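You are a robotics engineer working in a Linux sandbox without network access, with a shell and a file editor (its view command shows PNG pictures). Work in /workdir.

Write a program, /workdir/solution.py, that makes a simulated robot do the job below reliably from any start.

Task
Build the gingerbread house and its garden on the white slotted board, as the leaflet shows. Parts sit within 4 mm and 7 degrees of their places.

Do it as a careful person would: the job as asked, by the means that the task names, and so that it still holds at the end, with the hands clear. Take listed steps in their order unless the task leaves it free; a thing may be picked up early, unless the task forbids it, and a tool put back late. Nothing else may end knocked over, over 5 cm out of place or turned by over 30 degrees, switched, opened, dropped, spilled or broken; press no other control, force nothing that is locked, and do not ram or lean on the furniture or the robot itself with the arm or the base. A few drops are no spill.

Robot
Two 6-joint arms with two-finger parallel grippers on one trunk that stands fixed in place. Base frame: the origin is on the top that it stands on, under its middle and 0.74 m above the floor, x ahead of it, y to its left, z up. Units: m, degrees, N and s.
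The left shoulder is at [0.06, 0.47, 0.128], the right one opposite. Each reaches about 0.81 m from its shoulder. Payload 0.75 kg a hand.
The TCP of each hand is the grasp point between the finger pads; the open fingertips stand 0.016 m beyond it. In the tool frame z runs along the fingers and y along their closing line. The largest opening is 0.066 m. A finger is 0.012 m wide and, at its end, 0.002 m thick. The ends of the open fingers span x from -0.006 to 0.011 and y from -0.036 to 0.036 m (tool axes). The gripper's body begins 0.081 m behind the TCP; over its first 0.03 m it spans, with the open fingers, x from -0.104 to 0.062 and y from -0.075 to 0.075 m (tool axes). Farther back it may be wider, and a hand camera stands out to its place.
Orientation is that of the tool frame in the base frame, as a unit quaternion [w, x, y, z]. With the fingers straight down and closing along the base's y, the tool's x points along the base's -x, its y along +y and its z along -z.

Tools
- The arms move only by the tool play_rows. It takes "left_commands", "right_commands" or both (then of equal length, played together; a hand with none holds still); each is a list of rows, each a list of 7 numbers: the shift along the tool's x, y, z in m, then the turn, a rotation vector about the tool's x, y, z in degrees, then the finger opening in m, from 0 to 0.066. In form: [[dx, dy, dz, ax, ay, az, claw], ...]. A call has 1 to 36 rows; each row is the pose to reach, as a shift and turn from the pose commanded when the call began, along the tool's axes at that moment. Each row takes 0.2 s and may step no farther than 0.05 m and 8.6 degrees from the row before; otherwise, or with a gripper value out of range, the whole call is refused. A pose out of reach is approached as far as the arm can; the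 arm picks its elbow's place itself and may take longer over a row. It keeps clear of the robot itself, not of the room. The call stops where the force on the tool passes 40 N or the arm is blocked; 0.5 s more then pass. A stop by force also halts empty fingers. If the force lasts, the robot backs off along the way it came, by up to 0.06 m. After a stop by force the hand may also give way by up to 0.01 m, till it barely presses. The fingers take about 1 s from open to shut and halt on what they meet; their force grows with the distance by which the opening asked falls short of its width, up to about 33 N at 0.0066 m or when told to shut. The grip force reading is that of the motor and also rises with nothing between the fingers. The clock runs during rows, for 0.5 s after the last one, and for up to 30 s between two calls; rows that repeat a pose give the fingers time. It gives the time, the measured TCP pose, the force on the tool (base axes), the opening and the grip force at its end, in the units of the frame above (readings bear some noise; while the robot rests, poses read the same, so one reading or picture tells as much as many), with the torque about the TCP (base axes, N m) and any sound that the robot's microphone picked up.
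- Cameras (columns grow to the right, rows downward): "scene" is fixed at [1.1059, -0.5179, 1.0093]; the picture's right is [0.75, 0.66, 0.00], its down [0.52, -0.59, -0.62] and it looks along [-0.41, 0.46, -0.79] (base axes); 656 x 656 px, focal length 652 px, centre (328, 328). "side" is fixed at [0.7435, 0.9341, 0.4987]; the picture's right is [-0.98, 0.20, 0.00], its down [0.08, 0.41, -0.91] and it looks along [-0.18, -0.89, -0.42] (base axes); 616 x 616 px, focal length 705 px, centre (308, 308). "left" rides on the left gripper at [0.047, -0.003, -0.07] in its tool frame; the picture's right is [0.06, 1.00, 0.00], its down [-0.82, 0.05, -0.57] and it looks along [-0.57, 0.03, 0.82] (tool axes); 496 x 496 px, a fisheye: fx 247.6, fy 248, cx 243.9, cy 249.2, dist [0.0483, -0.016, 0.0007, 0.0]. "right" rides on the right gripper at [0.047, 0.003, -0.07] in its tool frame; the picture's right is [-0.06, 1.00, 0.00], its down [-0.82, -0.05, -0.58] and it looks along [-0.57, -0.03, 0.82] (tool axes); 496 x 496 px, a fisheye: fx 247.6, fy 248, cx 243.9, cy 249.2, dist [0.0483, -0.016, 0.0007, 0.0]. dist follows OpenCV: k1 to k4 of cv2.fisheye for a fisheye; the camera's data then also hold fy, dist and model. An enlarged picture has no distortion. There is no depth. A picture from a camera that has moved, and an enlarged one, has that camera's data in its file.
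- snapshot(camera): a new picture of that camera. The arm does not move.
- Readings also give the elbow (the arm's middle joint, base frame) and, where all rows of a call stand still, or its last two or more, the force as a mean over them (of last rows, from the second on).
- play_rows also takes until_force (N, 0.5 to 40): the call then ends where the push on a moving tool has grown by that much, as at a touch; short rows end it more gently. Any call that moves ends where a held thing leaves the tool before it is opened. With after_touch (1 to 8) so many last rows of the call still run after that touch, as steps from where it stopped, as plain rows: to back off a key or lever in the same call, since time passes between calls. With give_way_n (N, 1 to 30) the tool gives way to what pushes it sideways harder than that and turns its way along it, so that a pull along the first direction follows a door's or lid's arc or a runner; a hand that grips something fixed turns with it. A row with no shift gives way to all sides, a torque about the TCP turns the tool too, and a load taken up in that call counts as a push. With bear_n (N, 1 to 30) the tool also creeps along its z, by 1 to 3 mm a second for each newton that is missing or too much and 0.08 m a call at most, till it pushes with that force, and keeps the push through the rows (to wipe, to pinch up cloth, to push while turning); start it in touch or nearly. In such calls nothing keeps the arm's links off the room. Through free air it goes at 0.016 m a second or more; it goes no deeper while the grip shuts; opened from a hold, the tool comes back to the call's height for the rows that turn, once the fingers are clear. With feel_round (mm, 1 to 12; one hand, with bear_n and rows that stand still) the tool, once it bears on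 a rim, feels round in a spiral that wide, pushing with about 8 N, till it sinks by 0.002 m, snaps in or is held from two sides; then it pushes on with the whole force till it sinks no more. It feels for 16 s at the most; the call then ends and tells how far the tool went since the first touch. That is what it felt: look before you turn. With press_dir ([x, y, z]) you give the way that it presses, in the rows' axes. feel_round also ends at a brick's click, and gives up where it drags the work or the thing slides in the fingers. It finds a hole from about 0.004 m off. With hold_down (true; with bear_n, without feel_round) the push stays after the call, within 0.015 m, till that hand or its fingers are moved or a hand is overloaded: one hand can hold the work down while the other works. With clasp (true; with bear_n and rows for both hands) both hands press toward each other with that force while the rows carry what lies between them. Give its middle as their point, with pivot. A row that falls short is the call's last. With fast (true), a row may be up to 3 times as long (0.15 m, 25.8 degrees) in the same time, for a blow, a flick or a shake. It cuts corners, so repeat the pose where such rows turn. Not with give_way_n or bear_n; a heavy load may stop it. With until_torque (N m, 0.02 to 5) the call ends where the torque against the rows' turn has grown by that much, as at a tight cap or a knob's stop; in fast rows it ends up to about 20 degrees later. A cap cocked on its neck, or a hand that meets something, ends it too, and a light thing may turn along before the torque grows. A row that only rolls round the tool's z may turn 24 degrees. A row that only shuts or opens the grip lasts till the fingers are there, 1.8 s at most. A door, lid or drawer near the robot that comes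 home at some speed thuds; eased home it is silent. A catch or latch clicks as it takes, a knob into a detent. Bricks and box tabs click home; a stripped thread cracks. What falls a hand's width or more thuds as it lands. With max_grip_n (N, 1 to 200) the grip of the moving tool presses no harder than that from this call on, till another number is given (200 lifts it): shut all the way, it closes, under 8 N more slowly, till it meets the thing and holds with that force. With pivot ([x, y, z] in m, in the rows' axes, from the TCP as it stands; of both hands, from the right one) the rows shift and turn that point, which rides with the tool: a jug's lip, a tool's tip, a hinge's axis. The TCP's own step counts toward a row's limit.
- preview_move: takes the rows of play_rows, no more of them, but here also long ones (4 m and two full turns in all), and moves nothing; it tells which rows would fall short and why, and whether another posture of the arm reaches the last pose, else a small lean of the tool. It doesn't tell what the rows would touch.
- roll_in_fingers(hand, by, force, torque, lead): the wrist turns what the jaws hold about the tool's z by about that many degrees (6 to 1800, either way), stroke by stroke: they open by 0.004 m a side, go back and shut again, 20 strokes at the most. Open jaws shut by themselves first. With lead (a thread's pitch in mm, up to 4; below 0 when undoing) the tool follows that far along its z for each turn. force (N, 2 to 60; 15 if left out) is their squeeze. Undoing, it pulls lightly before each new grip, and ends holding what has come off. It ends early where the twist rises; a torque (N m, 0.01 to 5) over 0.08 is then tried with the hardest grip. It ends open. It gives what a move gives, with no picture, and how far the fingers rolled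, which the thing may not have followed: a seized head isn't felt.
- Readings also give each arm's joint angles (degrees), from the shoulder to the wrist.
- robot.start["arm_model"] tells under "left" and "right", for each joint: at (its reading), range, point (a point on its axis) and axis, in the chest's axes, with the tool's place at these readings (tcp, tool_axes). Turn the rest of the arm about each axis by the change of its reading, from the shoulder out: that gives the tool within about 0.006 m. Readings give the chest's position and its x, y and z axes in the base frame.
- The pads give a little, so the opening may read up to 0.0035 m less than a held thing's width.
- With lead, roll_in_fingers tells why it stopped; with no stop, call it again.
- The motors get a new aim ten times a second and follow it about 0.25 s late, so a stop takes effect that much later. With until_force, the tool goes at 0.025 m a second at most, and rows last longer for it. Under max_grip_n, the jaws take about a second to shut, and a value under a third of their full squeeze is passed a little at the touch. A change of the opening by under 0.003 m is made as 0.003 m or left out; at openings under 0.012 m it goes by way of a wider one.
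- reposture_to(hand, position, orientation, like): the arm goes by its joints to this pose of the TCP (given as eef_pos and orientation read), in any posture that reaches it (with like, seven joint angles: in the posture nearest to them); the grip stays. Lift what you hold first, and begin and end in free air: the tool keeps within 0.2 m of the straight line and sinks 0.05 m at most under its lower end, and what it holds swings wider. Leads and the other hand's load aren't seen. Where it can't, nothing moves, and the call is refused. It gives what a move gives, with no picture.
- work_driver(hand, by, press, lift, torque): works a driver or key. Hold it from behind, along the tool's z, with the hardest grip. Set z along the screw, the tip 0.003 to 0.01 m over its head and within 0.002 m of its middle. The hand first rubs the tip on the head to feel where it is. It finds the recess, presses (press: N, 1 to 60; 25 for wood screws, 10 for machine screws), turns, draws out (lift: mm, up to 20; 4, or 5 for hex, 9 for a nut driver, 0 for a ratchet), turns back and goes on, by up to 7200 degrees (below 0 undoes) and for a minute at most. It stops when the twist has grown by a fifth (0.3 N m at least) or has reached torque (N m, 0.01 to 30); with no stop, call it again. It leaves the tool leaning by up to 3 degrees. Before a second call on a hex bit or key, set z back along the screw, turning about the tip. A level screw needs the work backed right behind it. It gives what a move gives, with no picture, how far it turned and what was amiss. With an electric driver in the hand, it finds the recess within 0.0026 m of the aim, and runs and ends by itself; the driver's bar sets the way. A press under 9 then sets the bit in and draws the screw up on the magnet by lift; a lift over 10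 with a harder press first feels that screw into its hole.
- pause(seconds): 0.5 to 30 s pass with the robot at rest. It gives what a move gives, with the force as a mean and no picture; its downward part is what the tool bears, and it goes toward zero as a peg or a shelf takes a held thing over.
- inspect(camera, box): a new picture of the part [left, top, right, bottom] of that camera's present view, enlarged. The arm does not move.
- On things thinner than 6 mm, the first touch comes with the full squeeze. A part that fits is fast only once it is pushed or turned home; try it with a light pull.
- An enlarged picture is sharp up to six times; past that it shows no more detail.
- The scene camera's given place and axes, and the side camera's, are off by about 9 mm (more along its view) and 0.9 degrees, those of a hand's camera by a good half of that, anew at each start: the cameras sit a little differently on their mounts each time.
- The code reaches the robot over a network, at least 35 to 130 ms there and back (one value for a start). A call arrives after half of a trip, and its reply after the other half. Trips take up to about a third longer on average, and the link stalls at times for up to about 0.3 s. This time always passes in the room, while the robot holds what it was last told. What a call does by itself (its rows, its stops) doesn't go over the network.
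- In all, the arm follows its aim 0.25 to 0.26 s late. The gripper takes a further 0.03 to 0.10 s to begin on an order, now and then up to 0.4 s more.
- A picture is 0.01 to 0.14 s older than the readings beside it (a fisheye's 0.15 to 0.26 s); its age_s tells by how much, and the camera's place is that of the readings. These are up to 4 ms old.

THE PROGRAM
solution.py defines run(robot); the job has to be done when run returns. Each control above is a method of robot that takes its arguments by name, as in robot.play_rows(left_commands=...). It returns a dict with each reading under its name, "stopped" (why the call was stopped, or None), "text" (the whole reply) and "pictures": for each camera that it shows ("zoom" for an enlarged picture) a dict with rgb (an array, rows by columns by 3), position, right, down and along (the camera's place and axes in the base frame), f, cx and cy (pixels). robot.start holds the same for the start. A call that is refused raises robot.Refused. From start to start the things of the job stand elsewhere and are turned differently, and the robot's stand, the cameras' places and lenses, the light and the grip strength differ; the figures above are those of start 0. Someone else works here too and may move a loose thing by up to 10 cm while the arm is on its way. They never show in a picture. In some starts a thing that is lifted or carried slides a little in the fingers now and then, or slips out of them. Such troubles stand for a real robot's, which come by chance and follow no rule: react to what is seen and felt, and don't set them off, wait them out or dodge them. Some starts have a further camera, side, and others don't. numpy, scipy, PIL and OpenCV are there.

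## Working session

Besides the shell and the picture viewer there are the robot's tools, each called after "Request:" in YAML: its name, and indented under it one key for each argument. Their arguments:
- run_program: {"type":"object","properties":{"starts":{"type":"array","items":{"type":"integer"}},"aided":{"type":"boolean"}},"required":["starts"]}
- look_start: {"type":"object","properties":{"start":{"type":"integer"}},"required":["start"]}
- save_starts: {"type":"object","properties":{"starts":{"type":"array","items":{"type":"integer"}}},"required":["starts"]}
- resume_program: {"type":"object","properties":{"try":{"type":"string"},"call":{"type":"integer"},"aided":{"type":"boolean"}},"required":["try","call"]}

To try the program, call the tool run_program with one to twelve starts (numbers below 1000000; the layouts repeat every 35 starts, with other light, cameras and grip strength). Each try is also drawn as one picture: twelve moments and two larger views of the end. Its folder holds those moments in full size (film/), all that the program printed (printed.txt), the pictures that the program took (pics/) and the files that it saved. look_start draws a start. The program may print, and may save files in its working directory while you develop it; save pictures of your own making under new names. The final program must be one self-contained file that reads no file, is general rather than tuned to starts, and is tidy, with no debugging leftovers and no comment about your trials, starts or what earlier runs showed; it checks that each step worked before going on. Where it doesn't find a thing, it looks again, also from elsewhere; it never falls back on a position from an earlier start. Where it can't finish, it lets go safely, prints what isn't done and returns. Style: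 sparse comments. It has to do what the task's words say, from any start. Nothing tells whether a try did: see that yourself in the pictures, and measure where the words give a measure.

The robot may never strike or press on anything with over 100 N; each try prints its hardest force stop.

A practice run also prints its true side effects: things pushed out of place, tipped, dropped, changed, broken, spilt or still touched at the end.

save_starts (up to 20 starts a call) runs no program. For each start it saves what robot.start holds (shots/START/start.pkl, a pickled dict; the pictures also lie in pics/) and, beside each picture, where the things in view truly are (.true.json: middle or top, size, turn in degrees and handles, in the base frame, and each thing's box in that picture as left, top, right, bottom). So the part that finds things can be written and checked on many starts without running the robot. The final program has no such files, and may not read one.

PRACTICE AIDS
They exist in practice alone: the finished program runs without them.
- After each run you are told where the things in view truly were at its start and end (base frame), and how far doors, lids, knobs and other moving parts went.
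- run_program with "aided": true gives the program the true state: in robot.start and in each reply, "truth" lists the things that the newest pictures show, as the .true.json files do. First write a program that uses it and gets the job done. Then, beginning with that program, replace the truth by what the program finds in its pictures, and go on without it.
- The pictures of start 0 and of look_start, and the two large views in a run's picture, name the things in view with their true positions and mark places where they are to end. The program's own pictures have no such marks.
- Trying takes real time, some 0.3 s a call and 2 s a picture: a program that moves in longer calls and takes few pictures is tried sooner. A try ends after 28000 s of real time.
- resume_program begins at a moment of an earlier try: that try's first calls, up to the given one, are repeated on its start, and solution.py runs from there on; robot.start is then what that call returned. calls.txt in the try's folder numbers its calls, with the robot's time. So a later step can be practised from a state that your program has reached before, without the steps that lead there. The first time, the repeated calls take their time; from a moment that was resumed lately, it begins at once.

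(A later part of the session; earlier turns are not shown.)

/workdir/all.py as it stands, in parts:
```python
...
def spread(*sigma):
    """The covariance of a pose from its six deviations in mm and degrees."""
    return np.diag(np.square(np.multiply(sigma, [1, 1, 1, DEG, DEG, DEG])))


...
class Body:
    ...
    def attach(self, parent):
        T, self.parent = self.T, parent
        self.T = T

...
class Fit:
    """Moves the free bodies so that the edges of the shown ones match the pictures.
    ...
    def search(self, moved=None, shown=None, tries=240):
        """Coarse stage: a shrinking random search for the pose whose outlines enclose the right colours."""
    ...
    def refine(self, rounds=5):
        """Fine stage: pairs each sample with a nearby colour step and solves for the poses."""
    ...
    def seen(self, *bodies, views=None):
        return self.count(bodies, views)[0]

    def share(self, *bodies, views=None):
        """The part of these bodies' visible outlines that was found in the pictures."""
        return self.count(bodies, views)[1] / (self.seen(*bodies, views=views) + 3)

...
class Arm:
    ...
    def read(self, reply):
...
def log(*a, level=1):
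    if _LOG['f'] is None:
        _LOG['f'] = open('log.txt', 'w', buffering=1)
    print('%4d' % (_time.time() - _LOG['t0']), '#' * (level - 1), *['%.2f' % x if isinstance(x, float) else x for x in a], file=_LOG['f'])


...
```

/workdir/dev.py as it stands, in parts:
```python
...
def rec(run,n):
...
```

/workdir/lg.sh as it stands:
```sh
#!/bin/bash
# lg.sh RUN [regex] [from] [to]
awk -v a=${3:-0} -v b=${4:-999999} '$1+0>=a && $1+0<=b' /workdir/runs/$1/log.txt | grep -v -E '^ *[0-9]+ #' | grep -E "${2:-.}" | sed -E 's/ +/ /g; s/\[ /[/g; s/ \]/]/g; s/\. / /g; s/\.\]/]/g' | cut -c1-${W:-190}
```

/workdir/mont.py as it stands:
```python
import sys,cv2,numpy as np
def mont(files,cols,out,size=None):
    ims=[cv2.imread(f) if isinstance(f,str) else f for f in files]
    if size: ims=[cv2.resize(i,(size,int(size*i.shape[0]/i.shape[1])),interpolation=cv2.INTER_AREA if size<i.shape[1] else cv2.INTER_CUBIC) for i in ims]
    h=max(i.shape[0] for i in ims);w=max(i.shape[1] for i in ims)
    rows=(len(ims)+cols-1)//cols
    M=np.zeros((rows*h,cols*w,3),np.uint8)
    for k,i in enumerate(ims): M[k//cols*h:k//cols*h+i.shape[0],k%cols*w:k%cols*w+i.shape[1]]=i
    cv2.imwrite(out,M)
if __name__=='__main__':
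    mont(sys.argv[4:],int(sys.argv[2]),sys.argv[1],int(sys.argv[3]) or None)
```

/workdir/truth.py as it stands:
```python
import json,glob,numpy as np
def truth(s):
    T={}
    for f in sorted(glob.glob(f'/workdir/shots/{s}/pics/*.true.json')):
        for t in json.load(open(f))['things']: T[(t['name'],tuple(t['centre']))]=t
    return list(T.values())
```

Request:
run_program:
  starts: [196,197,198,199,200,201,202,203]

```text
start 196: the program ran to its end; ended at 1299 s after 670 calls; force stops 0; side effects: none; picture: runs/022_start196/film.png
truly, at the start (base frame, m): slotted house board middle [0.453, -0.002, 0.01], turned 91.0 degrees; gingerbread wall middle [0.44, -0.41, 0.041], turned 93.0 degrees; gingerbread wall middle [0.371, -0.237, 0.041], turned 93.0 degrees; gingerbread gable middle [0.433, -0.267, 0.056], turned 93.0 degrees; gingerbread gable middle [0.379, -0.38, 0.056], turned 93.0 degrees; chocolate door biscuit middle [0.5, -0.431, 0.034], turned 93.0 degrees; gingerbread roof middle [0.601, -0.445, 0.026], turned -10.0 degrees; gingerbread roof middle [0.6, -0.259, 0.026], turned -45.0 degrees; gingerbread ridge middle [0.49, -0.254, 0.026], turned 93.0 degrees; gingerbread chimney middle [0.647, -0.383, 0.012], turned 113.0 degrees; notched tree biscuit middle [0.391, 0.222, 0.047], turned 89.0 degrees; pointed tree biscuit middle [0.394, 0.332, 0.047], turned 89.0 degrees; gingerbread man middle [0.501, 0.274, 0.038], turned 89.0 degrees; snowman biscuit middle [0.503, 0.354, 0.037], turned 89.0 degrees; gingerbread fence middle [0.553, 0.191, 0.027], turned 89.0 degrees; gingerbread fence middle [0.555, 0.273, 0.027], turned 89.0 degrees
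truly, at the end (base frame, m): slotted house board middle [0.454, 0.009, 0.01], turned 90.0 degrees; gingerbread wall middle [0.419, -0.05, 0.042], turned -180.0 degrees; gingerbread wall middle [0.419, 0.028, 0.042], turned 180.0 degrees; gingerbread gable middle [0.374, -0.011, 0.057], turned 90.0 degrees; gingerbread gable middle [0.464, -0.011, 0.057], turned 90.0 degrees; chocolate door biscuit middle [0.476, -0.011, 0.035], turned 90.0 degrees; gingerbread roof middle [0.418, 0.027, 0.102], turned 0.0 degrees; gingerbread roof middle [0.42, -0.048, 0.102], turned 180.0 degrees; gingerbread ridge middle [0.42, -0.011, 0.113], turned -180.0 degrees; gingerbread chimney middle [0.42, -0.011, 0.138], turned -180.0 degrees; notched tree biscuit middle [0.399, 0.104, 0.048], turned 90.0 degrees; pointed tree biscuit middle [0.4, 0.104, 0.062], turned 0.0 degrees; gingerbread man middle [0.487, 0.061, 0.039], turned 90.0 degrees; snowman biscuit middle [0.477, 0.115, 0.038], turned 90.0 degrees; gingerbread fence middle [0.538, -0.081, 0.028], turned 90.0 degrees; gingerbread fence middle [0.538, 0.044, 0.028], turned 90.0 degrees
The house and its garden are built.

start 197: the program ran to its end; ended at 1308 s after 665 calls; force stops 0; side effects: none; picture: runs/022_start197/film.png
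truly, at the start (base frame, m): slotted house board middle [0.493, 0.029, 0.01], turned 9.0 degrees; gingerbread wall middle [0.473, -0.36, 0.041], turned 91.0 degrees; gingerbread wall middle [0.409, -0.185, 0.041], turned 91.0 degrees; gingerbread gable middle [0.47, -0.217, 0.056], turned 91.0 degrees; gingerbread gable middle [0.413, -0.328, 0.056], turned 91.0 degrees; chocolate door biscuit middle [0.532, -0.382, 0.034], turned 91.0 degrees; gingerbread roof middle [0.655, -0.405, 0.025], turned 176.0 degrees; gingerbread roof middle [0.62, -0.202, 0.026], turned -143.0 degrees; gingerbread ridge middle [0.528, -0.205, 0.026], turned 91.0 degrees; gingerbread chimney middle [0.518, -0.316, 0.031], turned 146.0 degrees; notched tree biscuit middle [0.438, 0.276, 0.047], turned 94.0 degrees; pointed tree biscuit middle [0.431, 0.386, 0.047], turned 94.0 degrees; gingerbread man middle [0.542, 0.339, 0.038], turned 94.0 degrees; snowman biscuit middle [0.537, 0.418, 0.037], turned 94.0 degrees; gingerbread fence middle [0.602, 0.26, 0.027], turned 94.0 degrees; gingerbread fence middle [0.596, 0.342, 0.027], turned 94.0 degrees
truly, at the end (base frame, m): slotted house board middle [0.483, 0.036, 0.01], turned 9.0 degrees; gingerbread wall middle [0.419, 0.062, 0.042], turned 99.0 degrees; gingerbread wall middle [0.497, 0.074, 0.042], turned -81.0 degrees; gingerbread gable middle [0.451, 0.112, 0.057], turned 9.0 degrees; gingerbread gable middle [0.466, 0.023, 0.057], turned -171.0 degrees; chocolate door biscuit middle [0.467, 0.011, 0.035], turned 9.0 degrees; gingerbread roof middle [0.495, 0.074, 0.102], turned -81.0 degrees; gingerbread roof middle [0.421, 0.062, 0.102], turned -81.0 degrees; gingerbread ridge middle [0.458, 0.068, 0.113], turned -81.0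 degrees; gingerbread chimney middle [0.458, 0.067, 0.138], turned 99.0 degrees; notched tree biscuit middle [0.569, 0.106, 0.048], turned 9.0 degrees; pointed tree biscuit middle [0.569, 0.105, 0.062], turned 99.0 degrees; gingerbread man middle [0.54, 0.013, 0.039], turned 9.0 degrees; snowman biscuit middle [0.591, 0.031, 0.038], turned 9.0 degrees; gingerbread fence middle [0.408, -0.06, 0.028], turned 9.0 degrees; gingerbread fence middle [0.531, -0.041, 0.028], turned -171.0 degrees
The house and its garden are built.

start 198: the program ran to its end; ended at 1223 s after 624 calls; force stops 0; side effects: none; picture: runs/022_start198/film.png
truly, at the start (base frame, m): slotted house board middle [0.479, -0.032, 0.01], turned 91.0 degrees; gingerbread wall middle [0.47, -0.418, 0.041], turned 91.0 degrees; gingerbread wall middle [0.409, -0.242, 0.041], turned 91.0 degrees; gingerbread gable middle [0.469, -0.275, 0.056], turned 91.0 degrees; gingerbread gable middle [0.41, -0.385, 0.056], turned 91.0 degrees; chocolate door biscuit middle [0.529, -0.441, 0.034], turned 91.0 degrees; gingerbread roof middle [0.633, -0.42, 0.026], turned -79.0 degrees; gingerbread roof middle [0.601, -0.254, 0.026], turned 91.0 degrees; gingerbread ridge middle [0.527, -0.264, 0.026], turned 91.0 degrees; gingerbread chimney middle [0.563, -0.452, 0.031], turned -155.0 degrees; notched tree biscuit middle [0.428, 0.245, 0.047], turned 75.0 degrees; pointed tree biscuit middle [0.456, 0.351, 0.047], turned 75.0 degrees; gingerbread man middle [0.546, 0.27, 0.038], turned 75.0 degrees; snowman biscuit middle [0.567, 0.347, 0.037], turned 75.0 degrees; gingerbread fence middle [0.577, 0.177, 0.027], turned 75.0 degrees; gingerbread fence middle [0.599, 0.256,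 0.027], turned 75.0 degrees
truly, at the end (base frame, m): slotted house board middle [0.474, -0.023, 0.01], turned 88.0 degrees; gingerbread wall middle [0.437, -0.081, 0.042], turned 178.0 degrees; gingerbread wall middle [0.44, -0.003, 0.042], turned 178.0 degrees; gingerbread gable middle [0.393, -0.04, 0.057], turned 88.0 degrees; gingerbread gable middle [0.484, -0.043, 0.057], turned 88.0 degrees; chocolate door biscuit middle [0.496, -0.044, 0.035], turned -93.0 degrees; gingerbread roof middle [0.438, -0.079, 0.102], turned 178.0 degrees; gingerbread roof middle [0.441, -0.004, 0.102], turned 178.0 degrees; gingerbread ridge middle [0.438, -0.042, 0.113], turned 178.0 degrees; gingerbread chimney middle [0.439, -0.041, 0.138], turned 178.0 degrees; notched tree biscuit middle [0.423, 0.074, 0.048], turned 88.0 degrees; pointed tree biscuit middle [0.423, 0.074, 0.062], turned -2.0 degrees; gingerbread man middle [0.508, 0.027, 0.039], turned 88.0 degrees; snowman biscuit middle [0.5, 0.082, 0.038], turned 88.0 degrees; gingerbread fence middle [0.559, 0.008, 0.028], turned 88.0 degrees; gingerbread fence middle [0.562, 0.071, 0.028], turned 88.0 degrees
The house and its garden are built.

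start 199: the program ran to its end; ended at 1392 s after 719 calls; force stops 0; side effects: none; picture: runs/022_start199/film.png
truly, at the start (base frame, m): slotted house board middle [0.49, 0.061, 0.01], turned -172.0 degrees; gingerbread wall middle [0.508, -0.366, 0.041], turned 97.0 degrees; gingerbread wall middle [0.427, -0.199, 0.041], turned 97.0 degrees; gingerbread gable middle [0.491, -0.224, 0.056], turned 97.0 degrees; gingerbread gable middle [0.445, -0.341, 0.056], turned 97.0 degrees; chocolate door biscuit middle [0.569, -0.383, 0.034], turned 97.0 degrees; gingerbread roof middle [0.664, -0.364, 0.026], turned -120.0 degrees; gingerbread roof middle [0.651, -0.142, 0.026], turned 37.0 degrees; gingerbread ridge middle [0.547, -0.207, 0.026], turned 97.0 degrees; gingerbread chimney middle [0.548, -0.333, 0.031], turned 127.0 degrees; notched tree biscuit middle [0.44, 0.275, 0.047], turned 90.0 degrees; pointed tree biscuit middle [0.44, 0.385, 0.047], turned 90.0 degrees; gingerbread man middle [0.548, 0.33, 0.038], turned 90.0 degrees; snowman biscuit middle [0.548, 0.41, 0.037], turned 90.0 degrees; gingerbread fence middle [0.602, 0.248, 0.027], turned 90.0 degrees; gingerbread fence middle [0.602, 0.33, 0.027], turned 90.0 degrees
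truly, at the end (base frame, m): slotted house board middle [0.494, 0.074, 0.01], turned -175.0 degrees; gingerbread wall middle [0.556, 0.045, 0.042], turned 95.0 degrees; gingerbread wall middle [0.478, 0.038, 0.042], turned 95.0 degrees; gingerbread gable middle [0.521, -0.003, 0.057], turned 5.0 degrees; gingerbread gable middle [0.513, 0.086, 0.057], turned -175.0 degrees; chocolate door biscuit middle [0.512, 0.098, 0.035], turned 5.0 degrees; gingerbread roof middle [0.555, 0.045, 0.102], turned -85.0 degrees; gingerbread roof middle [0.48, 0.038, 0.102], turned 95.0 degrees; gingerbread ridge middle [0.518, 0.042, 0.113], turned 95.0 degrees; gingerbread chimney middle [0.518, 0.041, 0.138], turned 95.0 degrees; notched tree biscuit middle [0.405, 0.011, 0.048], turned -175.0 degrees; pointed tree biscuit middle [0.405, 0.011, 0.062], turned 95.0 degrees; gingerbread man middle [0.44, 0.101, 0.039], turned 5.0 degrees; snowman biscuit middle [0.387, 0.087, 0.038], turned 6.0 degrees; gingerbread fence middle [0.576, 0.166, 0.028], turned 5.0 degrees; gingerbread fence middle [0.452, 0.155, 0.028], turned -175.0 degrees
The house and its garden are built.

start 200: the program ran to its end; ended at 1502 s after 777 calls; force stops 0; side effects: none; picture: runs/022_start200/film.png
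truly, at the start (base frame, m): slotted house board middle [0.505, 0.033, 0.01], turned 87.0 degrees; gingerbread wall middle [0.473, -0.363, 0.041], turned 94.0 degrees; gingerbread wall middle [0.401, -0.192, 0.041], turned 94.0 degrees; gingerbread gable middle [0.463, -0.221, 0.056], turned 94.0 degrees; gingerbread gable middle [0.411, -0.334, 0.056], turned 94.0 degrees; chocolate door biscuit middle [0.532, -0.384, 0.034], turned 94.0 degrees; gingerbread roof middle [0.625, -0.411, 0.025], turned 172.0 degrees; gingerbread roof middle [0.649, -0.272, 0.025], turned 112.0 degrees; gingerbread ridge middle [0.521, -0.207, 0.026], turned 94.0 degrees; gingerbread chimney middle [0.676, -0.155, 0.012], turned 8.0 degrees; notched tree biscuit middle [0.433, 0.307, 0.047], turned 90.0 degrees; pointed tree biscuit middle [0.432, 0.417, 0.047], turned 90.0 degrees; gingerbread man middle [0.541, 0.363, 0.038], turned 90.0 degrees; snowman biscuit middle [0.54, 0.443, 0.037], turned 90.0 degrees; gingerbread fence middle [0.595, 0.281, 0.027], turned 90.0 degrees; gingerbread fence middle [0.595, 0.363, 0.027], turned 90.0 degrees
truly, at the end (base frame, m): slotted house board middle [0.493, 0.033, 0.01], turned 87.0 degrees; gingerbread wall middle [0.454, -0.024, 0.042], turned 177.0 degrees; gingerbread wall middle [0.459, 0.054, 0.042], turned 177.0 degrees; gingerbread gable middle [0.412, 0.018, 0.057], turned 87.0 degrees; gingerbread gable middle [0.502, 0.013, 0.057], turned 87.0 degrees; chocolate door biscuit middle [0.514, 0.012, 0.035], turned -93.0 degrees; gingerbread roof middle [0.453, -0.022, 0.102], turned -3.0 degrees; gingerbread roof middle [0.459, 0.053, 0.102], turned 177.0 degrees; gingerbread ridge middle [0.456, 0.015, 0.113], turned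 177.0 degrees; gingerbread chimney middle [0.457, 0.016, 0.138], turned -3.0 degrees; notched tree biscuit middle [0.444, 0.131, 0.048], turned 86.0 degrees; pointed tree biscuit middle [0.444, 0.131, 0.062], turned -4.0 degrees; gingerbread man middle [0.528, 0.083, 0.039], turned 87.0 degrees; snowman biscuit middle [0.521, 0.138, 0.038], turned 87.0 degrees; gingerbread fence middle [0.571, -0.061, 0.028], turned 86.0 degrees; gingerbread fence middle [0.579, 0.063, 0.028], turned 87.0 degrees
The house and its garden are built.

start 201: the program ran to its end; ended at 1188 s after 631 calls; force stops 0; side effects: none; picture: runs/022_start201/film.png
truly, at the start (base frame, m): slotted house board middle [0.495, 0.019, 0.01], turned -179.0 degrees; gingerbread wall middle [0.468, -0.405, 0.041], turned 92.0 degrees; gingerbread wall middle [0.402, -0.231, 0.041], turned 92.0 degrees; gingerbread gable middle [0.463, -0.262, 0.056], turned 92.0 degrees; gingerbread gable middle [0.407, -0.374, 0.056], turned 92.0 degrees; chocolate door biscuit middle [0.527, -0.427, 0.034], turned 92.0 degrees; gingerbread roof middle [0.599, -0.386, 0.026], turned 92.0 degrees; gingerbread roof middle [0.594, -0.238, 0.026], turned 92.0 degrees; gingerbread ridge middle [0.521, -0.25, 0.026], turned 92.0 degrees; gingerbread chimney middle [0.525, -0.362, 0.031], turned 92.0 degrees; notched tree biscuit middle [0.419, 0.256, 0.047], turned 87.0 degrees; pointed tree biscuit middle [0.424, 0.365, 0.047], turned 87.0 degrees; gingerbread man middle [0.529, 0.305, 0.038], turned 87.0 degrees; snowman biscuit middle [0.533, 0.385, 0.037], turned 87.0 degrees; gingerbread fence middle [0.579, 0.221, 0.027], turned 87.0 degrees; gingerbread fence middle [0.583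, 0.303, 0.027], turned 87.0 degrees
truly, at the end (base frame, m): slotted house board middle [0.505, 0.033, 0.01], turned -178.0 degrees; gingerbread wall middle [0.564, 0.0, 0.042], turned 92.0 degrees; gingerbread wall middle [0.487, -0.003, 0.042], turned 92.0 degrees; gingerbread gable middle [0.527, -0.046, 0.057], turned -178.0 degrees; gingerbread gable middle [0.525, 0.044, 0.057], turned -178.0 degrees; chocolate door biscuit middle [0.524, 0.056, 0.035], turned -179.0 degrees; gingerbread roof middle [0.564, -0.003, 0.102], turned 92.0 degrees; gingerbread roof middle [0.488, 0.001, 0.102], turned 92.0 degrees; gingerbread ridge middle [0.526, -0.001, 0.113], turned 92.0 degrees; gingerbread chimney middle [0.527, -0.001, 0.138], turned 92.0 degrees; notched tree biscuit middle [0.411, -0.025, 0.048], turned -179.0 degrees; pointed tree biscuit middle [0.412, -0.025, 0.062], turned 91.0 degrees; gingerbread man middle [0.452, 0.063, 0.039], turned -178.0 degrees; snowman biscuit middle [0.398, 0.052, 0.038], turned 2.0 degrees; gingerbread fence middle [0.592, 0.119, 0.028], turned 2.0 degrees; gingerbread fence middle [0.467, 0.116, 0.028], turned -178.0 degrees
The house and its garden are built.

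start 202: the program ran to its end; ended at 1305 s after 698 calls; force stops 0; side effects: none; picture: runs/022_start202/film.png
truly, at the start (base frame, m): slotted house board middle [0.53, 0.04, 0.01], turned 90.0 degrees; gingerbread wall middle [0.5, -0.353, 0.041], turned 90.0 degrees; gingerbread wall middle [0.438, -0.177, 0.041], turned 90.0 degrees; gingerbread gable middle [0.498, -0.21, 0.056], turned 90.0 degrees; gingerbread gable middle [0.439, -0.32, 0.056], turned 90.0 degrees; chocolate door biscuit middle [0.558, -0.376, 0.034], turned 90.0 degrees; gingerbread roof middle [0.665, -0.396, 0.026], turned -140.0 degrees; gingerbread roof middle [0.657, -0.146, 0.026], turned -2.0 degrees; gingerbread ridge middle [0.556, -0.199, 0.026], turned 90.0 degrees; gingerbread chimney middle [0.373, -0.427, 0.012], turned 119.0 degrees; notched tree biscuit middle [0.398, 0.308, 0.047], turned 89.0 degrees; pointed tree biscuit middle [0.4, 0.418, 0.047], turned 89.0 degrees; gingerbread man middle [0.507, 0.362, 0.038], turned 89.0 degrees; snowman biscuit middle [0.508, 0.442, 0.037], turned 89.0 degrees; gingerbread fence middle [0.56, 0.279, 0.027], turned 89.0 degrees; gingerbread fence middle [0.561, 0.361, 0.027], turned 89.0 degrees
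truly, at the end (base frame, m): slotted house board middle [0.516, 0.044, 0.01], turned 86.0 degrees; gingerbread wall middle [0.477, -0.012, 0.042], turned 176.0 degrees; gingerbread wall middle [0.482, 0.065, 0.042], turned 176.0 degrees; gingerbread gable middle [0.434, 0.029, 0.057], turned 86.0 degrees; gingerbread gable middle [0.525, 0.024, 0.057], turned 86.0 degrees; chocolate door biscuit middle [0.537, 0.022, 0.035], turned -95.0 degrees; gingerbread roof middle [0.472, -0.011, 0.102], turned 176.0 degrees; gingerbread roof middle [0.486, 0.064, 0.102], turned -4.0 degrees; gingerbread ridge middle [0.48, 0.026, 0.113], turned 177.0 degrees; gingerbread chimney middle [0.481, 0.026, 0.138], turned -3.0 degrees; notched tree biscuit middle [0.467, 0.142, 0.048], turned 86.0 degrees; pointed tree biscuit middle [0.467, 0.142, 0.062], turned -4.0 degrees; gingerbread man middle [0.551, 0.093, 0.039], turned 86.0 degrees; snowman biscuit middle [0.545, 0.148, 0.038], turned 86.0 degrees; gingerbread fence middle [0.594, -0.051, 0.028], turned 86.0 degrees; gingerbread fence middle [0.602, 0.074, 0.028], turned 86.0 degrees
The house and its garden are built.

start 203: the program ran to its end; ended at 707 s after 371 calls; force stops 0; side effects: none; picture: runs/022_start203/film.png
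truly, at the start (base frame, m): slotted house board middle [0.519, 0.035, 0.01], turned -101.0 degrees; gingerbread wall middle [0.473, -0.369, 0.041], turned 92.0 degrees; gingerbread wall middle [0.407, -0.195, 0.041], turned 92.0 degrees; gingerbread gable middle [0.468, -0.226, 0.056], turned 92.0 degrees; gingerbread gable middle [0.412, -0.338, 0.056], turned 92.0 degrees; chocolate door biscuit middle [0.531, -0.391, 0.034], turned 92.0 degrees; gingerbread roof middle [0.622, -0.343, 0.026], turned -3.0 degrees; gingerbread roof middle [0.634, -0.226, 0.026], turned -40.0 degrees; gingerbread ridge middle [0.526, -0.214, 0.026], turned 92.0 degrees; gingerbread chimney middle [0.616, -0.445, 0.012], turned 172.0 degrees; notched tree biscuit middle [0.441, 0.336, 0.047], turned 73.0 degrees; pointed tree biscuit middle [0.473, 0.441, 0.047], turned 73.0 degrees; gingerbread man middle [0.56, 0.357, 0.038], turned 73.0 degrees; snowman biscuit middle [0.583, 0.434, 0.037], turned 73.0 degrees; gingerbread fence middle [0.588, 0.263, 0.027], turned 73.0 degrees; gingerbread fence middle [0.612, 0.342, 0.027], turned 73.0 degrees
truly, at the end (base frame, m): slotted house board middle [0.498, 0.182, 0.01], turned -91.0 degrees; gingerbread wall middle [0.534, 0.24, 0.042], turned -1.0 degrees; gingerbread wall middle [0.532, 0.162, 0.042], turned 179.0 degrees; gingerbread gable middle [0.579, 0.2, 0.057], turned 89.0 degrees; gingerbread gable middle [0.488, 0.202, 0.057], turned 89.0 degrees; chocolate door biscuit middle [0.476, 0.202, 0.035], turned 89.0 degrees; gingerbread roof middle [0.532, 0.164, 0.102], turned -1.0 degrees; gingerbread roof middle [0.533, 0.239, 0.102], turned 179.0 degrees; gingerbread ridge middle [0.533, 0.201, 0.113], turned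 179.0 degrees; gingerbread chimney middle [0.533, 0.201, 0.138], turned -1.0 degrees; notched tree biscuit middle [0.4, 0.447, 0.047], turned 85.0 degrees; pointed tree biscuit middle [0.41, 0.556, 0.047], turned 85.0 degrees; gingerbread man middle [0.512, 0.492, 0.038], turned 85.0 degrees; snowman biscuit middle [0.52, 0.572, 0.037], turned 84.0 degrees; gingerbread fence middle [0.559, 0.406, 0.027], turned 85.0 degrees; gingerbread fence middle [0.566, 0.487, 0.027], turned 85.0 degrees
  File "solution.py", line 2198, in persist
    troubled(self, action, trouble)  #D
    ~~~~~~~~^^^^^^^^^^^^^^^^^^^^^^^
  File "solution.py", line 2472, in troubled
    raise Abort()
<run_path>.Abort
```

```bash
cd /workdir; ls runs/022_start202 | grep -v -E '^(rec|cp_)'; for r in 201 202; do W=200 ./lg.sh 022_start$r '.' | awk '/step4/{f=1} f{print} /step8/{exit}' | grep -v -E 'CHECK|above|sides' | cut -c1-150; done
```

```text
calls.txt
film
film.png
log.txt
pics
printed.txt
solution.py
 726 FETCH roof 1.00 inf [0 0 15] tilt 0.00
 736 observe h share 0.96 577 | roof 0.97/157 [-0.4 0.6 -0.4 -0.5 0 0.1] rec 42
 739 gripped 19.20 33.50 [0.7 1 2.1 -0 -0 -0.2]
 755 observe hs share 0.78 1143 | roof 0.63/380 [-0 0.3 0.1 -0.1 -0.4 -1.2] rec 43
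 762 laid [1.5 -1 -0.2 -0.3 -0.1 0] [0.6, 0.8, 3.9]
 770 laid [1.2 -0.9 -0.3 -0.4 -0.3 -0.2] [-0.5, 0.3, 5.1]
 779 observe hs share 0.86 1455 | roof 0.79/398 [-0.6 -0.4 -0.4 -0.1 0.4 -0.2] rec 44
 779 RESULT roof [0.4 -1.4 -0.6 -0.5 0.1 -0.2] 0
 779 FETCH roof 4.02 inf [0 0 15] tilt 40.00
 787 observe h share 0.82 480 | roof 0.75/132 [-0.9 -0.9 -1.2 -2.2 0.4 0.5] rec 45
 792 gripped 19.50 32.70 [-0.3 -0.7 -0.5 0.2 -0.2 -0]
 806 observe hs share 0.82 909 | roof 0.56/207 [-1.2 0.7 -4.9 4.2 4.4 0.3] rec 46
 817 laid [-0.2 -0.8 0.8 0.3 0.3 0.4] [-11.4, -2.9, 1.9]
 827 observe hs share 0.87 1336 | roof 0.59/235 [-0.4 -0.2 -2.9 -4.2 -0.3 -0.3] rec 47
 827 RESULT roof [-1 -1.2 -1.9 -3.9 0.1 0.2] 0
 827 FETCH ridge 2.03 inf [-18 0 36] tilt 0.00
 833 observe h share 0.97 439 | ridge 0.89/117 [-0.5 0.3 -0.2 0.2 -0 -0.1] rec 48
 836 gripped 6.80 33.20 [0.1 0.6 0.4 -0.3 -0.1 -0.1]
 849 observe hs share 0.83 1500 | ridge 0.86/242 [0.5 -0.6 -0.7 -0.5 -0.2 -0.4] rec 49
 854 touched [0.16 -0.03 19.71] [1.3, 1.4, 2.1]
 857 pressed 4.71 [-0.19 0.15 4.33] [1.4, 1.1, 3.3]
 860 pressed -4 [0.85 -0.48 -0.99] [3.3, 2.9, 10.0]
 869 observe hs share 0.84 1809 | ridge 0.80/243 [0.1 -0.4 -0.6 -0.2 -0.2 -0.2] rec 50
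 869 RESULT ridge [0.1 -0.4 -0.6 -0.2 -0.2 -0.2] 0
 869 FETCH chimney 1.49 inf [0 0 21] tilt 0.00
 876 observe h share 0.98 489 | chimney 0.88/70 [0.7 -0.5 0.4 -1.2 -1.8 -0] rec 51
 878 gripped 21.80 33.30 [0.2 0 -0.2 0.3 0 0.1]
 891 observe hs share 0.79 1620 | chimney 0.70/176 [-0.1 -0.6 -0.8 0 0.6 -0.2] rec 52
 907 observe hs share 0.82 1502 | chimney 0.75/165 [-1 0.1 -0 0.6 0.2 0.5] rec 53
 914 touched [0.38 0.58 4.52] [2.4, 1.6, 2.6]
 917 pressed -4 [-0.13 1.38 -1.6] [2.8, 2.7, 9.3]
 926 observe hs share 0.84 1822 | chimney 0.90/185 [0.6 0.8 -0.5 -0.1 0.2 -0.8] rec 54
 926 RESULT chimney [0.6 0.8 -0.5 -0.1 0.2 -0.8] 1
 832 FETCH roof 2.33 inf [0 0 15] tilt 20.00
 838 observe h share 0.95 432 | roof 0.86/130 [-1.1 2.8 -0.3 2.6 -0.6 0.1] rec 51
 841 gripped 19.60 23.50 [-0.5 -0.9 -1 0.2 -0.2 -0.2]
 855 observe hs share 0.86 1457 | roof 0.70/396 [0.2 -1.4 1.9 -2.3 0.1 -0] rec 52
 862 laid [3.5 -0.4 0.9 0.3 -0.5 -0.5] [-0.2, -1.9, 3.6]
 870 laid [-0.4 -1.1 0.4 0.2 -0.3 -0.4] [-4.7, -6.6, 2.1]
 877 observe hs share 0.91 1747 | roof 0.85/434 [0.2 0.3 -0.2 -0 0.5 0.3] rec 53
 877 RESULT roof [0.1 -0.8 0.3 0.3 0.1 -0.2] 0
 877 FETCH roof 1.92 inf [0 0 15] tilt 10.00
 883 observe h share 0.92 500 | roof 0.96/164 [1.4 1.2 0.3 0.7 -0.3 0.5] rec 54
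 886 gripped 19.60 24.50 [-0.4 -1.4 0.2 0.2 -0.2 -0.3]
 901 observe hs share 0.75 1146 | roof 0.69/337 [0.3 0.2 -3.6 0 0.6 -0.1] rec 55
 910 laid [0.5 -0 -2.6 0.1 -0 0.2] [2.1, 1.2, 4.6]
 918 observe hs share 0.85 1514 | roof 0.86/397 [0.1 1 2.4 -1.2 0.8 -0.5] rec 56
 918 RESULT roof [0.3 1 -0.2 -1 0.9 -0.4] 0
 918 FETCH ridge 2.03 inf [-18 0 36] tilt 0.00
 924 observe h share 0.88 776 | ridge 0.94/75 [0.3 -0.1 -0 -0.2 -0.5 -0.2] rec 57
 927 gripped 7.00 23.90 [-0.4 -0.5 1 -0.2 0.1 -0.2]
 941 observe hs share 0.83 1815 | ridge 0.81/237 [0 -0.1 -0.5 -0.1 0.1 0] rec 58
 948 touched [0.16 -0.1 20.53] [-1.0, 0.3, 2.7]
 952 pressed 5.53 [0.29 0.24 5.95] [0.8, 1.2, 2.2]
 955 pressed -4 [-1.2 -0.15 -0.85] [2.2, 2.4, 9.3]
 965 observe hs share 0.83 1991 | ridge 0.69/212 [-0.5 0.2 0 0.1 -0.1 0.2] rec 59
 965 RESULT ridge [-0.5 0.2 0 0.1 -0.1 0.2] 0
 965 FETCH chimney 1.49 inf [0 0 21] tilt 0.00
 975 observe h share 0.98 326 | chimney 0.95/82 [3.2 -2.8 0.2 0.3 -2.2 0.5] rec 60
 978 gripped 22.10 23.40 [0.3 0.7 0.6 -0.2 0.1 -0.2]
 989 observe hs share 0.85 1433 | chimney 0.87/146 [-0.5 0.4 -2.2 0.3 -1.2 -0] rec 61
 995 touched [0.3 0.62 5.92] [1.5, 0.8, 2.3]
 998 pressed -4 [-0.97 0.05 -1.22] [2.3, 0.5, 7.5]
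1006 observe hs share 0.84 1820 | chimney 0.90/199 [-0 0.6 -0.4 1.5 -0.1 0.2] rec 62
1006 RESULT chimney [-0 0.6 -0.4 1.5 -0.1 0.2] 0
```

```bash
cd /workdir && W=220 ./lg.sh 022_start203 '.' | awk '/step8/{f=1} f{print}' | grep -v -E 'CHECK|^ File|~~~|^ [a-z]' | cut -c1-180 | head -50; grep -h TROUBLE runs/022*/log.txt | sed -E 's/ +/ /g; s/call [0-9]+ //; s/^ ?[0-9]+ TROUBLE//; s/Body object at 0x[0-9a-f]+//' | sort | uniq -c | sort -rn | cut -c1-200
```

```text
 937 observe h share 0.90 841 rec 53
 942 observe h share 0.85 857 rec 54
 948 observe s share 0.86 1202 rec 55
 953 observe shhsss share 0.89 7093 rec 56
 954 ASIDE green lollipop 30.75 table [330 280 7.33] tilt 70.00 [-1.88 0 52.18]
 962 observe h share 0.79 172 | green lollipop 0.85/58 [0.6 -0.2 0 -0.9 -0.5 0] rec 57
 966 gripped 18.90 32.90 [0.9 1.2 1.4 -0.2 0 0.2]
 982 observe hs share 0.85 214 | green lollipop 0.87/61 [0.1 1.6 -0.9 1.8 0.6 0.1] rec 58
 996 observe hs share 0.85 376 | green lollipop 0.78/113 [-1.3 1.8 1.9 -2.4 -0.3 -0] rec 59
 996 PUSH board [480.8 -125.2 0 -0 -0 -97.6] to [454 190 0 -0 -0 -101.1] 0.91 ('right', array([135., 30]), array([11 , -11 , -89.5]), array([-20.31, 156.84]))
1009 observe h share 0.87 320 rec 60
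1012 at edge 7.00 [0.81 -0.89 0.93] [1.0, -0.3, 2.0]
1020 pushed [-20.31 156.84] [-13.57 146.48 -0.11] [-8.5, -14.8, 1.8]
1027 observe hs share 0.88 1348 | board 0.91/426 [0.1 9.7 0 0 0 -2.7] rec 61
1027 PUSH board [477.7 20.1 0 -0 -0 -100.6] to [454 190 0 -0 -0 -101.1] 9.92 ('right', array([135., 30]), array([-16.6, -29.8, 4.5]), array([22.61, 170.02]))
1033 observe h share 0.96 69 rec 62
1036 at edge 7.00 [-0.71 -0.65 -0.27] [-5.9, -3.6, 1.9]
1048 pushed [22.61 170.02] [34.9 158.31 -0.79] [-10.3, -17.0, 1.0]
1053 observe hs share 0.88 1575 | board 0.93/555 [-2.1 10.6 0 0 0 -2.4] rec 63
1054 PUSH board [494.9 177 0 -0 -0 -91.1] to [454 190 0 -0 -0 -101.1] inf []
1054 PUSH board [494.9 177 0 -0 -0 -91.1] to [454 190 0 -0 -0 -101.1] inf []
1062 FETCH notched tree inf inf [-24 0 27.5] tilt 50.00
1062 TROUBLE step Interrupted('the notched tree cannot be brought to its place') call 351 at ['step', 'fetch']
1064 observe s share 0.87 1338 rec 64
1069 observe ssss share 0.91 5359 rec 65
1069 PUSH board [495.1 177.1 0 -0 -0 -91.1] to [454 190 0 -0 -0 -101.1] inf []
1070 FETCH notched tree inf inf [-24 0 27.5] tilt 50.00
1070 TROUBLE step Interrupted('the notched tree cannot be brought to its place') call 355 at ['step', 'fetch']
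1073 observe s share 0.86 1338 rec 66
1077 observe ssss share 0.91 5359 rec 67
1077 PUSH board [495.2 177.2 0 -0 -0 -91.1] to [454 190 0 -0 -0 -101.1] inf []
1079 FETCH notched tree inf inf [-24 0 27.5] tilt 50.00
1079 TROUBLE step Interrupted('the notched tree cannot be brought to its place') call 359 at ['step', 'fetch']
1083 observe s share 0.86 1338 rec 68
1087 observe ssss share 0.91 5359 rec 69
1087 PUSH board [495.2 177.2 0 -0 -0 -91.1] to [454 190 0 -0 -0 -101.1] inf []
1088 FETCH notched tree inf inf [-24 0 27.5] tilt 50.00
1088 TROUBLE step Interrupted('the notched tree cannot be brought to its place') call 363 at ['step', 'fetch']
1092 observe s share 0.86 1338 rec 70
1096 observe ssss share 0.91 5359 rec 71
1097 PUSH board [495.2 177.2 0 -0 -0 -91.1] to [454 190 0 -0 -0 -101.1] inf []
1098 FETCH notched tree inf inf [-24 0 27.5] tilt 50.00
1098 TROUBLE step Interrupted('the notched tree cannot be brought to its place') call 367 at ['step', 'fetch']
1103 observe s share 0.87 1338 rec 72
1108 observe ssss share 0.91 5359 rec 73
1109 PUSH board [495.2 177.3 0 -0 -0 -91.1] to [454 190 0 -0 -0 -101.1] inf []
1110 FETCH notched tree inf inf [-24 0 27.5] tilt 50.00
1110 TROUBLE step Interrupted('the notched tree cannot be brought to its place') call 371 at ['step', 'fetch']
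1110 Traceback (most recent call last):
<run_path>.Interrupted: the notched tree cannot be brought to its place
      6  step Interrupted('the notched tree cannot be brought to its place') at ['step', 'fetch']
      1  step Missing(<<run_path>.>) roof at ['step', 'fetch', 'pick']
      1  step Awkward('the chimney does not stay still in the hand') at ['step', 'fetch', 'set_aside', 'lay']
      1  slide Missing(<<run_path>.>) roof at ['slide', 'stow', 'fetch', 'pick']
      1  slide Interrupted('stopped in row 9 (right hand): the arm was blocked (hand on something outside); the commanded pose is now the measured one') at ['slide', 'push', 'move', 'follow', 'send']
```

```bash
cd /workdir && cat > t44.py <<'EOF'
# roof offsets over time
from dev import *
import re
run=sys.argv[1]; L=open(f'runs/{run}/log.txt').read().split('\n'); L=L[next(i for i,l in enumerate(L) if 'step6' in l):]
last=''; out=[]
for l in L:
    m=re.search(r'(RESULT|PUSH|ASIDE) (\D+?) [\[\d]',l)
    if m: last=m[1][0]+' '+m[2]; out.append('| '+last)
    m=re.search(r'observe (\w*s\w*) .*rec (\d+)',l)
    if m:
        V,B,A,d=rec(run,int(m[2]))
        for b,p in zip(B,d['parents']):
            if p>=0: b.attach(B[p])
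        board=[b for b in B if b.kind=='board'][0]; R=sorted([b for b in B if b.kind=='roof'],key=lambda r:r.rel[0,3])
        f=Fit(V,R+[b for b in B if b.kind in('wall','ridge')],{r:spread(4,.5,.3,.3,.3,.5) for r in R},B).search().refine()
        o=[(r.rel[1,3]-35) if f.seen(r)>60 and f.share(r)>.5 else np.nan for r in R]
        if np.isfinite(o).any(): out.append('%s:(%.1f %.1f)'%(m[2],*o))
print(' '.join(out).replace('nan','-'))
EOF
python3 t44.py 022_start201 & python3 t44.py 022_start202; wait; grep -h 'audit roof' runs/022*/log.txt
```

```text
58:(0.0 -0.5) 59:(0.2 -0.0) | R ridge 61:(0.3 0.1) 62:(0.2 0.0) | R chimney 66:(0.1 0.1) | A blue lollipop | P board | P board 73:(4.0 -) | P board 77:(4.6 -4.5) 78:(4.6 -4.3) | R notched tree 80:(4.4 -4.1) 81:(5.0 -4.4) | R pointed tree 83:(4.8 -4.2) 84:(4.6 -4.5) | R snowman 86:(4.6 -4.5) 87:(4.5 -3.6) | R man | A blue lollipop | R blue lollipop 92:(4.2 -) 93:(4.1 -) 94:(4.3 -) | R blue lollipop 96:(4.7 -) 97:(3.9 -3.7) | R red lollipop 99:(4.5 -3.4) 100:(4.5 -3.6) | R green lollipop | R fence 105:(4.8 -) 106:(5.0 -) | R fence 108:(5.0 -3.5) 109:(5.0 -3.3) | R fence 111:(- -3.2) 112:(- -3.1) | R fence 116:(4.9 -3.6) 117:(5.0 -3.6) | P board | P house rack | P house rack | P garden rack 129:(5.0 -3.7)
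49:(-0.5 -0.7) 50:(-0.4 -0.8) | R ridge 52:(-0.3 -0.5) 53:(-0.0 -0.4) 54:(-0.4 -0.4) | R chimney 57:(-0.5 -) 58:(-0.5 -0.3) | A green lollipop | P board | P board 65:(1.7 -3.9) | P board | P board | P board 71:(- -2.8) 72:(- -2.8) | R notched tree 74:(- -3.1) 75:(- -3.0) | R pointed tree 77:(- -3.0) 78:(- -2.7) | R snowman 80:(2.7 -2.9) 81:(2.7 -3.1) | R man 83:(1.9 -) 84:(2.6 -) | R blue lollipop 86:(2.2 -3.5) 87:(2.2 -3.8) 89:(2.1 -3.4) | R red lollipop 91:(2.3 -3.7) 92:(2.3 -3.5) | R green lollipop 94:(2.6 -) 95:(2.3 -) | R fence 97:(1.7 -) 98:(1.8 -) | R fence 100:(2.4 -3.6) 101:(2.2 -3.7) | R fence 103:(- -3.4) 104:(- -3.4) | R fence 108:(2.4 -3.6) 109:(2.3 -3.7) | P board 111:(- -3.3) | P house rack | P garden rack 119:(2.2 -3.3) 120:(2.2 -2.8) 121:(2.2 -2.8)
1900    audit roof 0.31 368.00 0.63 0.07
1934    audit roof 0.33 320.00 0.84 0.04
```

```bash
cd /workdir && for r in 201 202; do W=200 ./lg.sh 022_start$r '.' | awk '/step8/{f=1} f{print} /FETCH notched/{exit}' | grep -v -E 'CHECK|above|sides' | cut -c1-170; done
```

```text
 931 observe h share 0.89 888 rec 55
 938 observe h share 0.85 1018 rec 56
 944 observe s share 0.89 1345 rec 57
 949 observe shhsss share 0.91 7648 rec 58
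 950 ASIDE green lollipop 31.57 table [290 350 7.33] tilt 80.00 [1.97 -0 51.15]
 959 observe h share 0.86 277 | green lollipop 0.88/66 [1.3 0.1 -1.5 0.5 -1.6 0] rec 59
 962 gripped 19.00 33.10 [0.3 0.4 1.4 0 0.2 0.3]
 976 observe hs share 0.90 499 | green lollipop 0.76/111 [-1.3 -0.4 1.1 -0.4 0.9 -0.1] rec 60
 988 observe hs share 0.91 636 | green lollipop 0.84/132 [0.1 0.2 -1.1 0 0.1 -0.1] rec 61
 988 PUSH board [460.4 -191.6 0 0 0 177.1] to [450 190 0 -0 -0 -178.1] 6.20 ('right', array([-13.5, 100]), array([-16.9, -13.9, 2.1]), array([-0.43, 190.86]))
1001 observe h share 0.97 477 rec 62
1003 at edge 4.57 [0.23 -0.28 -0.69] [-5.9, -2.7, 1.7]
1014 pushed [-0.43 190.86] [7.71 181.01 -0.24] [-8.0, -14.7, 2.8]
1022 observe hs share 0.90 1326 | board 0.89/430 [-7.3 -1.8 0 0 0 -4.6] rec 63
1023 PUSH board [463.4 -10.4 0 0 0 179.3] to [450 190 0 -0 -0 -178.1] 5.31 ('right', array([-13.5, 100]), array([-68.9, -0 , 166.3]), array([-7.89, 200.68]))
1034 observe h share 0.94 523 rec 64
1038 at edge 7.00 [0.2 -0.15 0.17] [-5.6, -4.3, 2.6]
1052 pushed [-7.89 200.68] [7.86 190.86 0.96] [-7.9, -16.3, 0.8]
1060 observe hs share 0.84 1601 | board 0.96/439 [17.9 1.2 0 0 0 5.1] rec 65
1061 PUSH board [438 173.5 0 -0 -0 -166.1] to [450 190 0 -0 -0 -178.1] 5.14 ('left', array([94.5, 100]), array([-13.3, -13.3, -89.3]), array([-5.63, 22.78]))
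1075 observe h share 0.95 241 rec 66
1079 at edge 7.00 [-0.11 -0.17 -0.29] [1.0, -1.6, 2.3]
1084 pushed [-5.63 22.78] [-8.43 19.61 2.38] [5.2, -14.7, -0.8]
1091 observe hs share 0.84 1472 | board 0.80/531 [1.6 1.7 0 0 0 0.1] rec 67
1091 PUSH board [436.4 186.4 0 -0 -0 -170] to [450 190 0 -0 -0 -178.1] 3.55 ('left', array([135., -70]), array([0., 0., 0]), array([14.29, 9.66]))
1099 observe h share 0.92 139 rec 68
1102 at edge 7.00 [0.59 -0.3 0.58] [0.4, 0.2, 1.9]
1106 pushed [14.29 9.66] [11.34 8.67 -0.44] [-11.8, 0.9, 3.8]
1112 observe hs share 0.89 1344 | board 0.95/419 [-1.4 0.5 0 0 0 0.6] rec 69
1112 PUSH board [446.7 188.3 0 -0 -0 -172] to [450 190 0 -0 -0 -178.1] inf []
1112 FETCH notched tree 0.28 inf [0 0 42.5] tilt 0.00
1011 observe h share 0.92 999 rec 63
1016 observe h share 0.91 982 rec 64
1022 observe s share 0.83 1096 rec 65
1027 observe shhsss share 0.91 7318 rec 66
1029 ASIDE blue lollipop 30.93 table [280 310 7.33] tilt 70.00 [-1.88 0 52.18]
1038 observe h share 0.86 250 | blue lollipop 0.88/65 [-0 1.1 -0.1 0.4 0.6 -0] rec 67
1041 gripped 19.30 23.90 [-0.7 -0.8 0.7 0.3 -0.1 -0.4]
1064 observe hs share 0.94 187 | blue lollipop 0.86/76 [-0.6 0.1 -0 0 0.8 0.2] rec 68
1079 observe hs share 0.91 304 | blue lollipop 0.80/149 [-0.2 0.3 0.5 0.4 0.4 0] rec 69
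1080 PUSH board [447.9 -203.5 0 0 0 90.3] to [452.9 190 0 0 0 89.8] 0.92 ('right', array([-135., 0]), array([0., -14., 0]), array([-1.2 , 196.78]))
1097 observe h share 0.98 527 rec 70
1100 at edge 7.00 [-0.97 -0.22 -0.31] [1.8, -0.4, 2.8]
1112 pushed [-1.2 196.78] [6.17 187.46 -0.18] [-6.9, -13.1, 0.1]
1119 observe hs share 0.87 1270 | board 0.88/499 [0.7 9.7 0 0 0 2.6] rec 71
1120 PUSH board [439 -16.4 0 0 0 95.2] to [452.9 190 0 0 0 89.8] 3.52 ('right', array([-135., 20]), array([45 , -25.1, -167.9]), array([-8.04, 206.66]))
1127 observe h share 0.99 446 rec 72
1131 at edge 7.00 [-1.17 -0.42 -0.43] [-5.3, -3.3, 2.0]
1147 pushed [-8.04 206.66] [4.32 196.84 0.6] [-6.4, -16.4, 1.2]
1154 observe hs share 0.81 1495 | board 0.82/629 [2.1 13.6 0 0 0 2.2] rec 73
1154 PUSH board [434.7 181.2 0 0 0 95.4] to [452.9 190 0 0 0 89.8] 2.34 ('left', array([67.5, 100]), array([-17., 0., 0]), array([20.19, 11.38]))
1169 observe h share 0.98 289 rec 74
1172 at edge 7.00 [1.29 -0.27 -0.01] [1.1, -0.2, 3.3]
1176 pushed [20.19 11.38] [14.21 6.88 -0.08] [-16.0, 1.6, 4.7]
1183 observe hs share 0.86 1353 | board 0.87/472 [-1.3 -0.8 0 0 0 -0.1] rec 75
1183 FETCH notched tree 0.28 inf [0 0 42.5] tilt 0.00
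```

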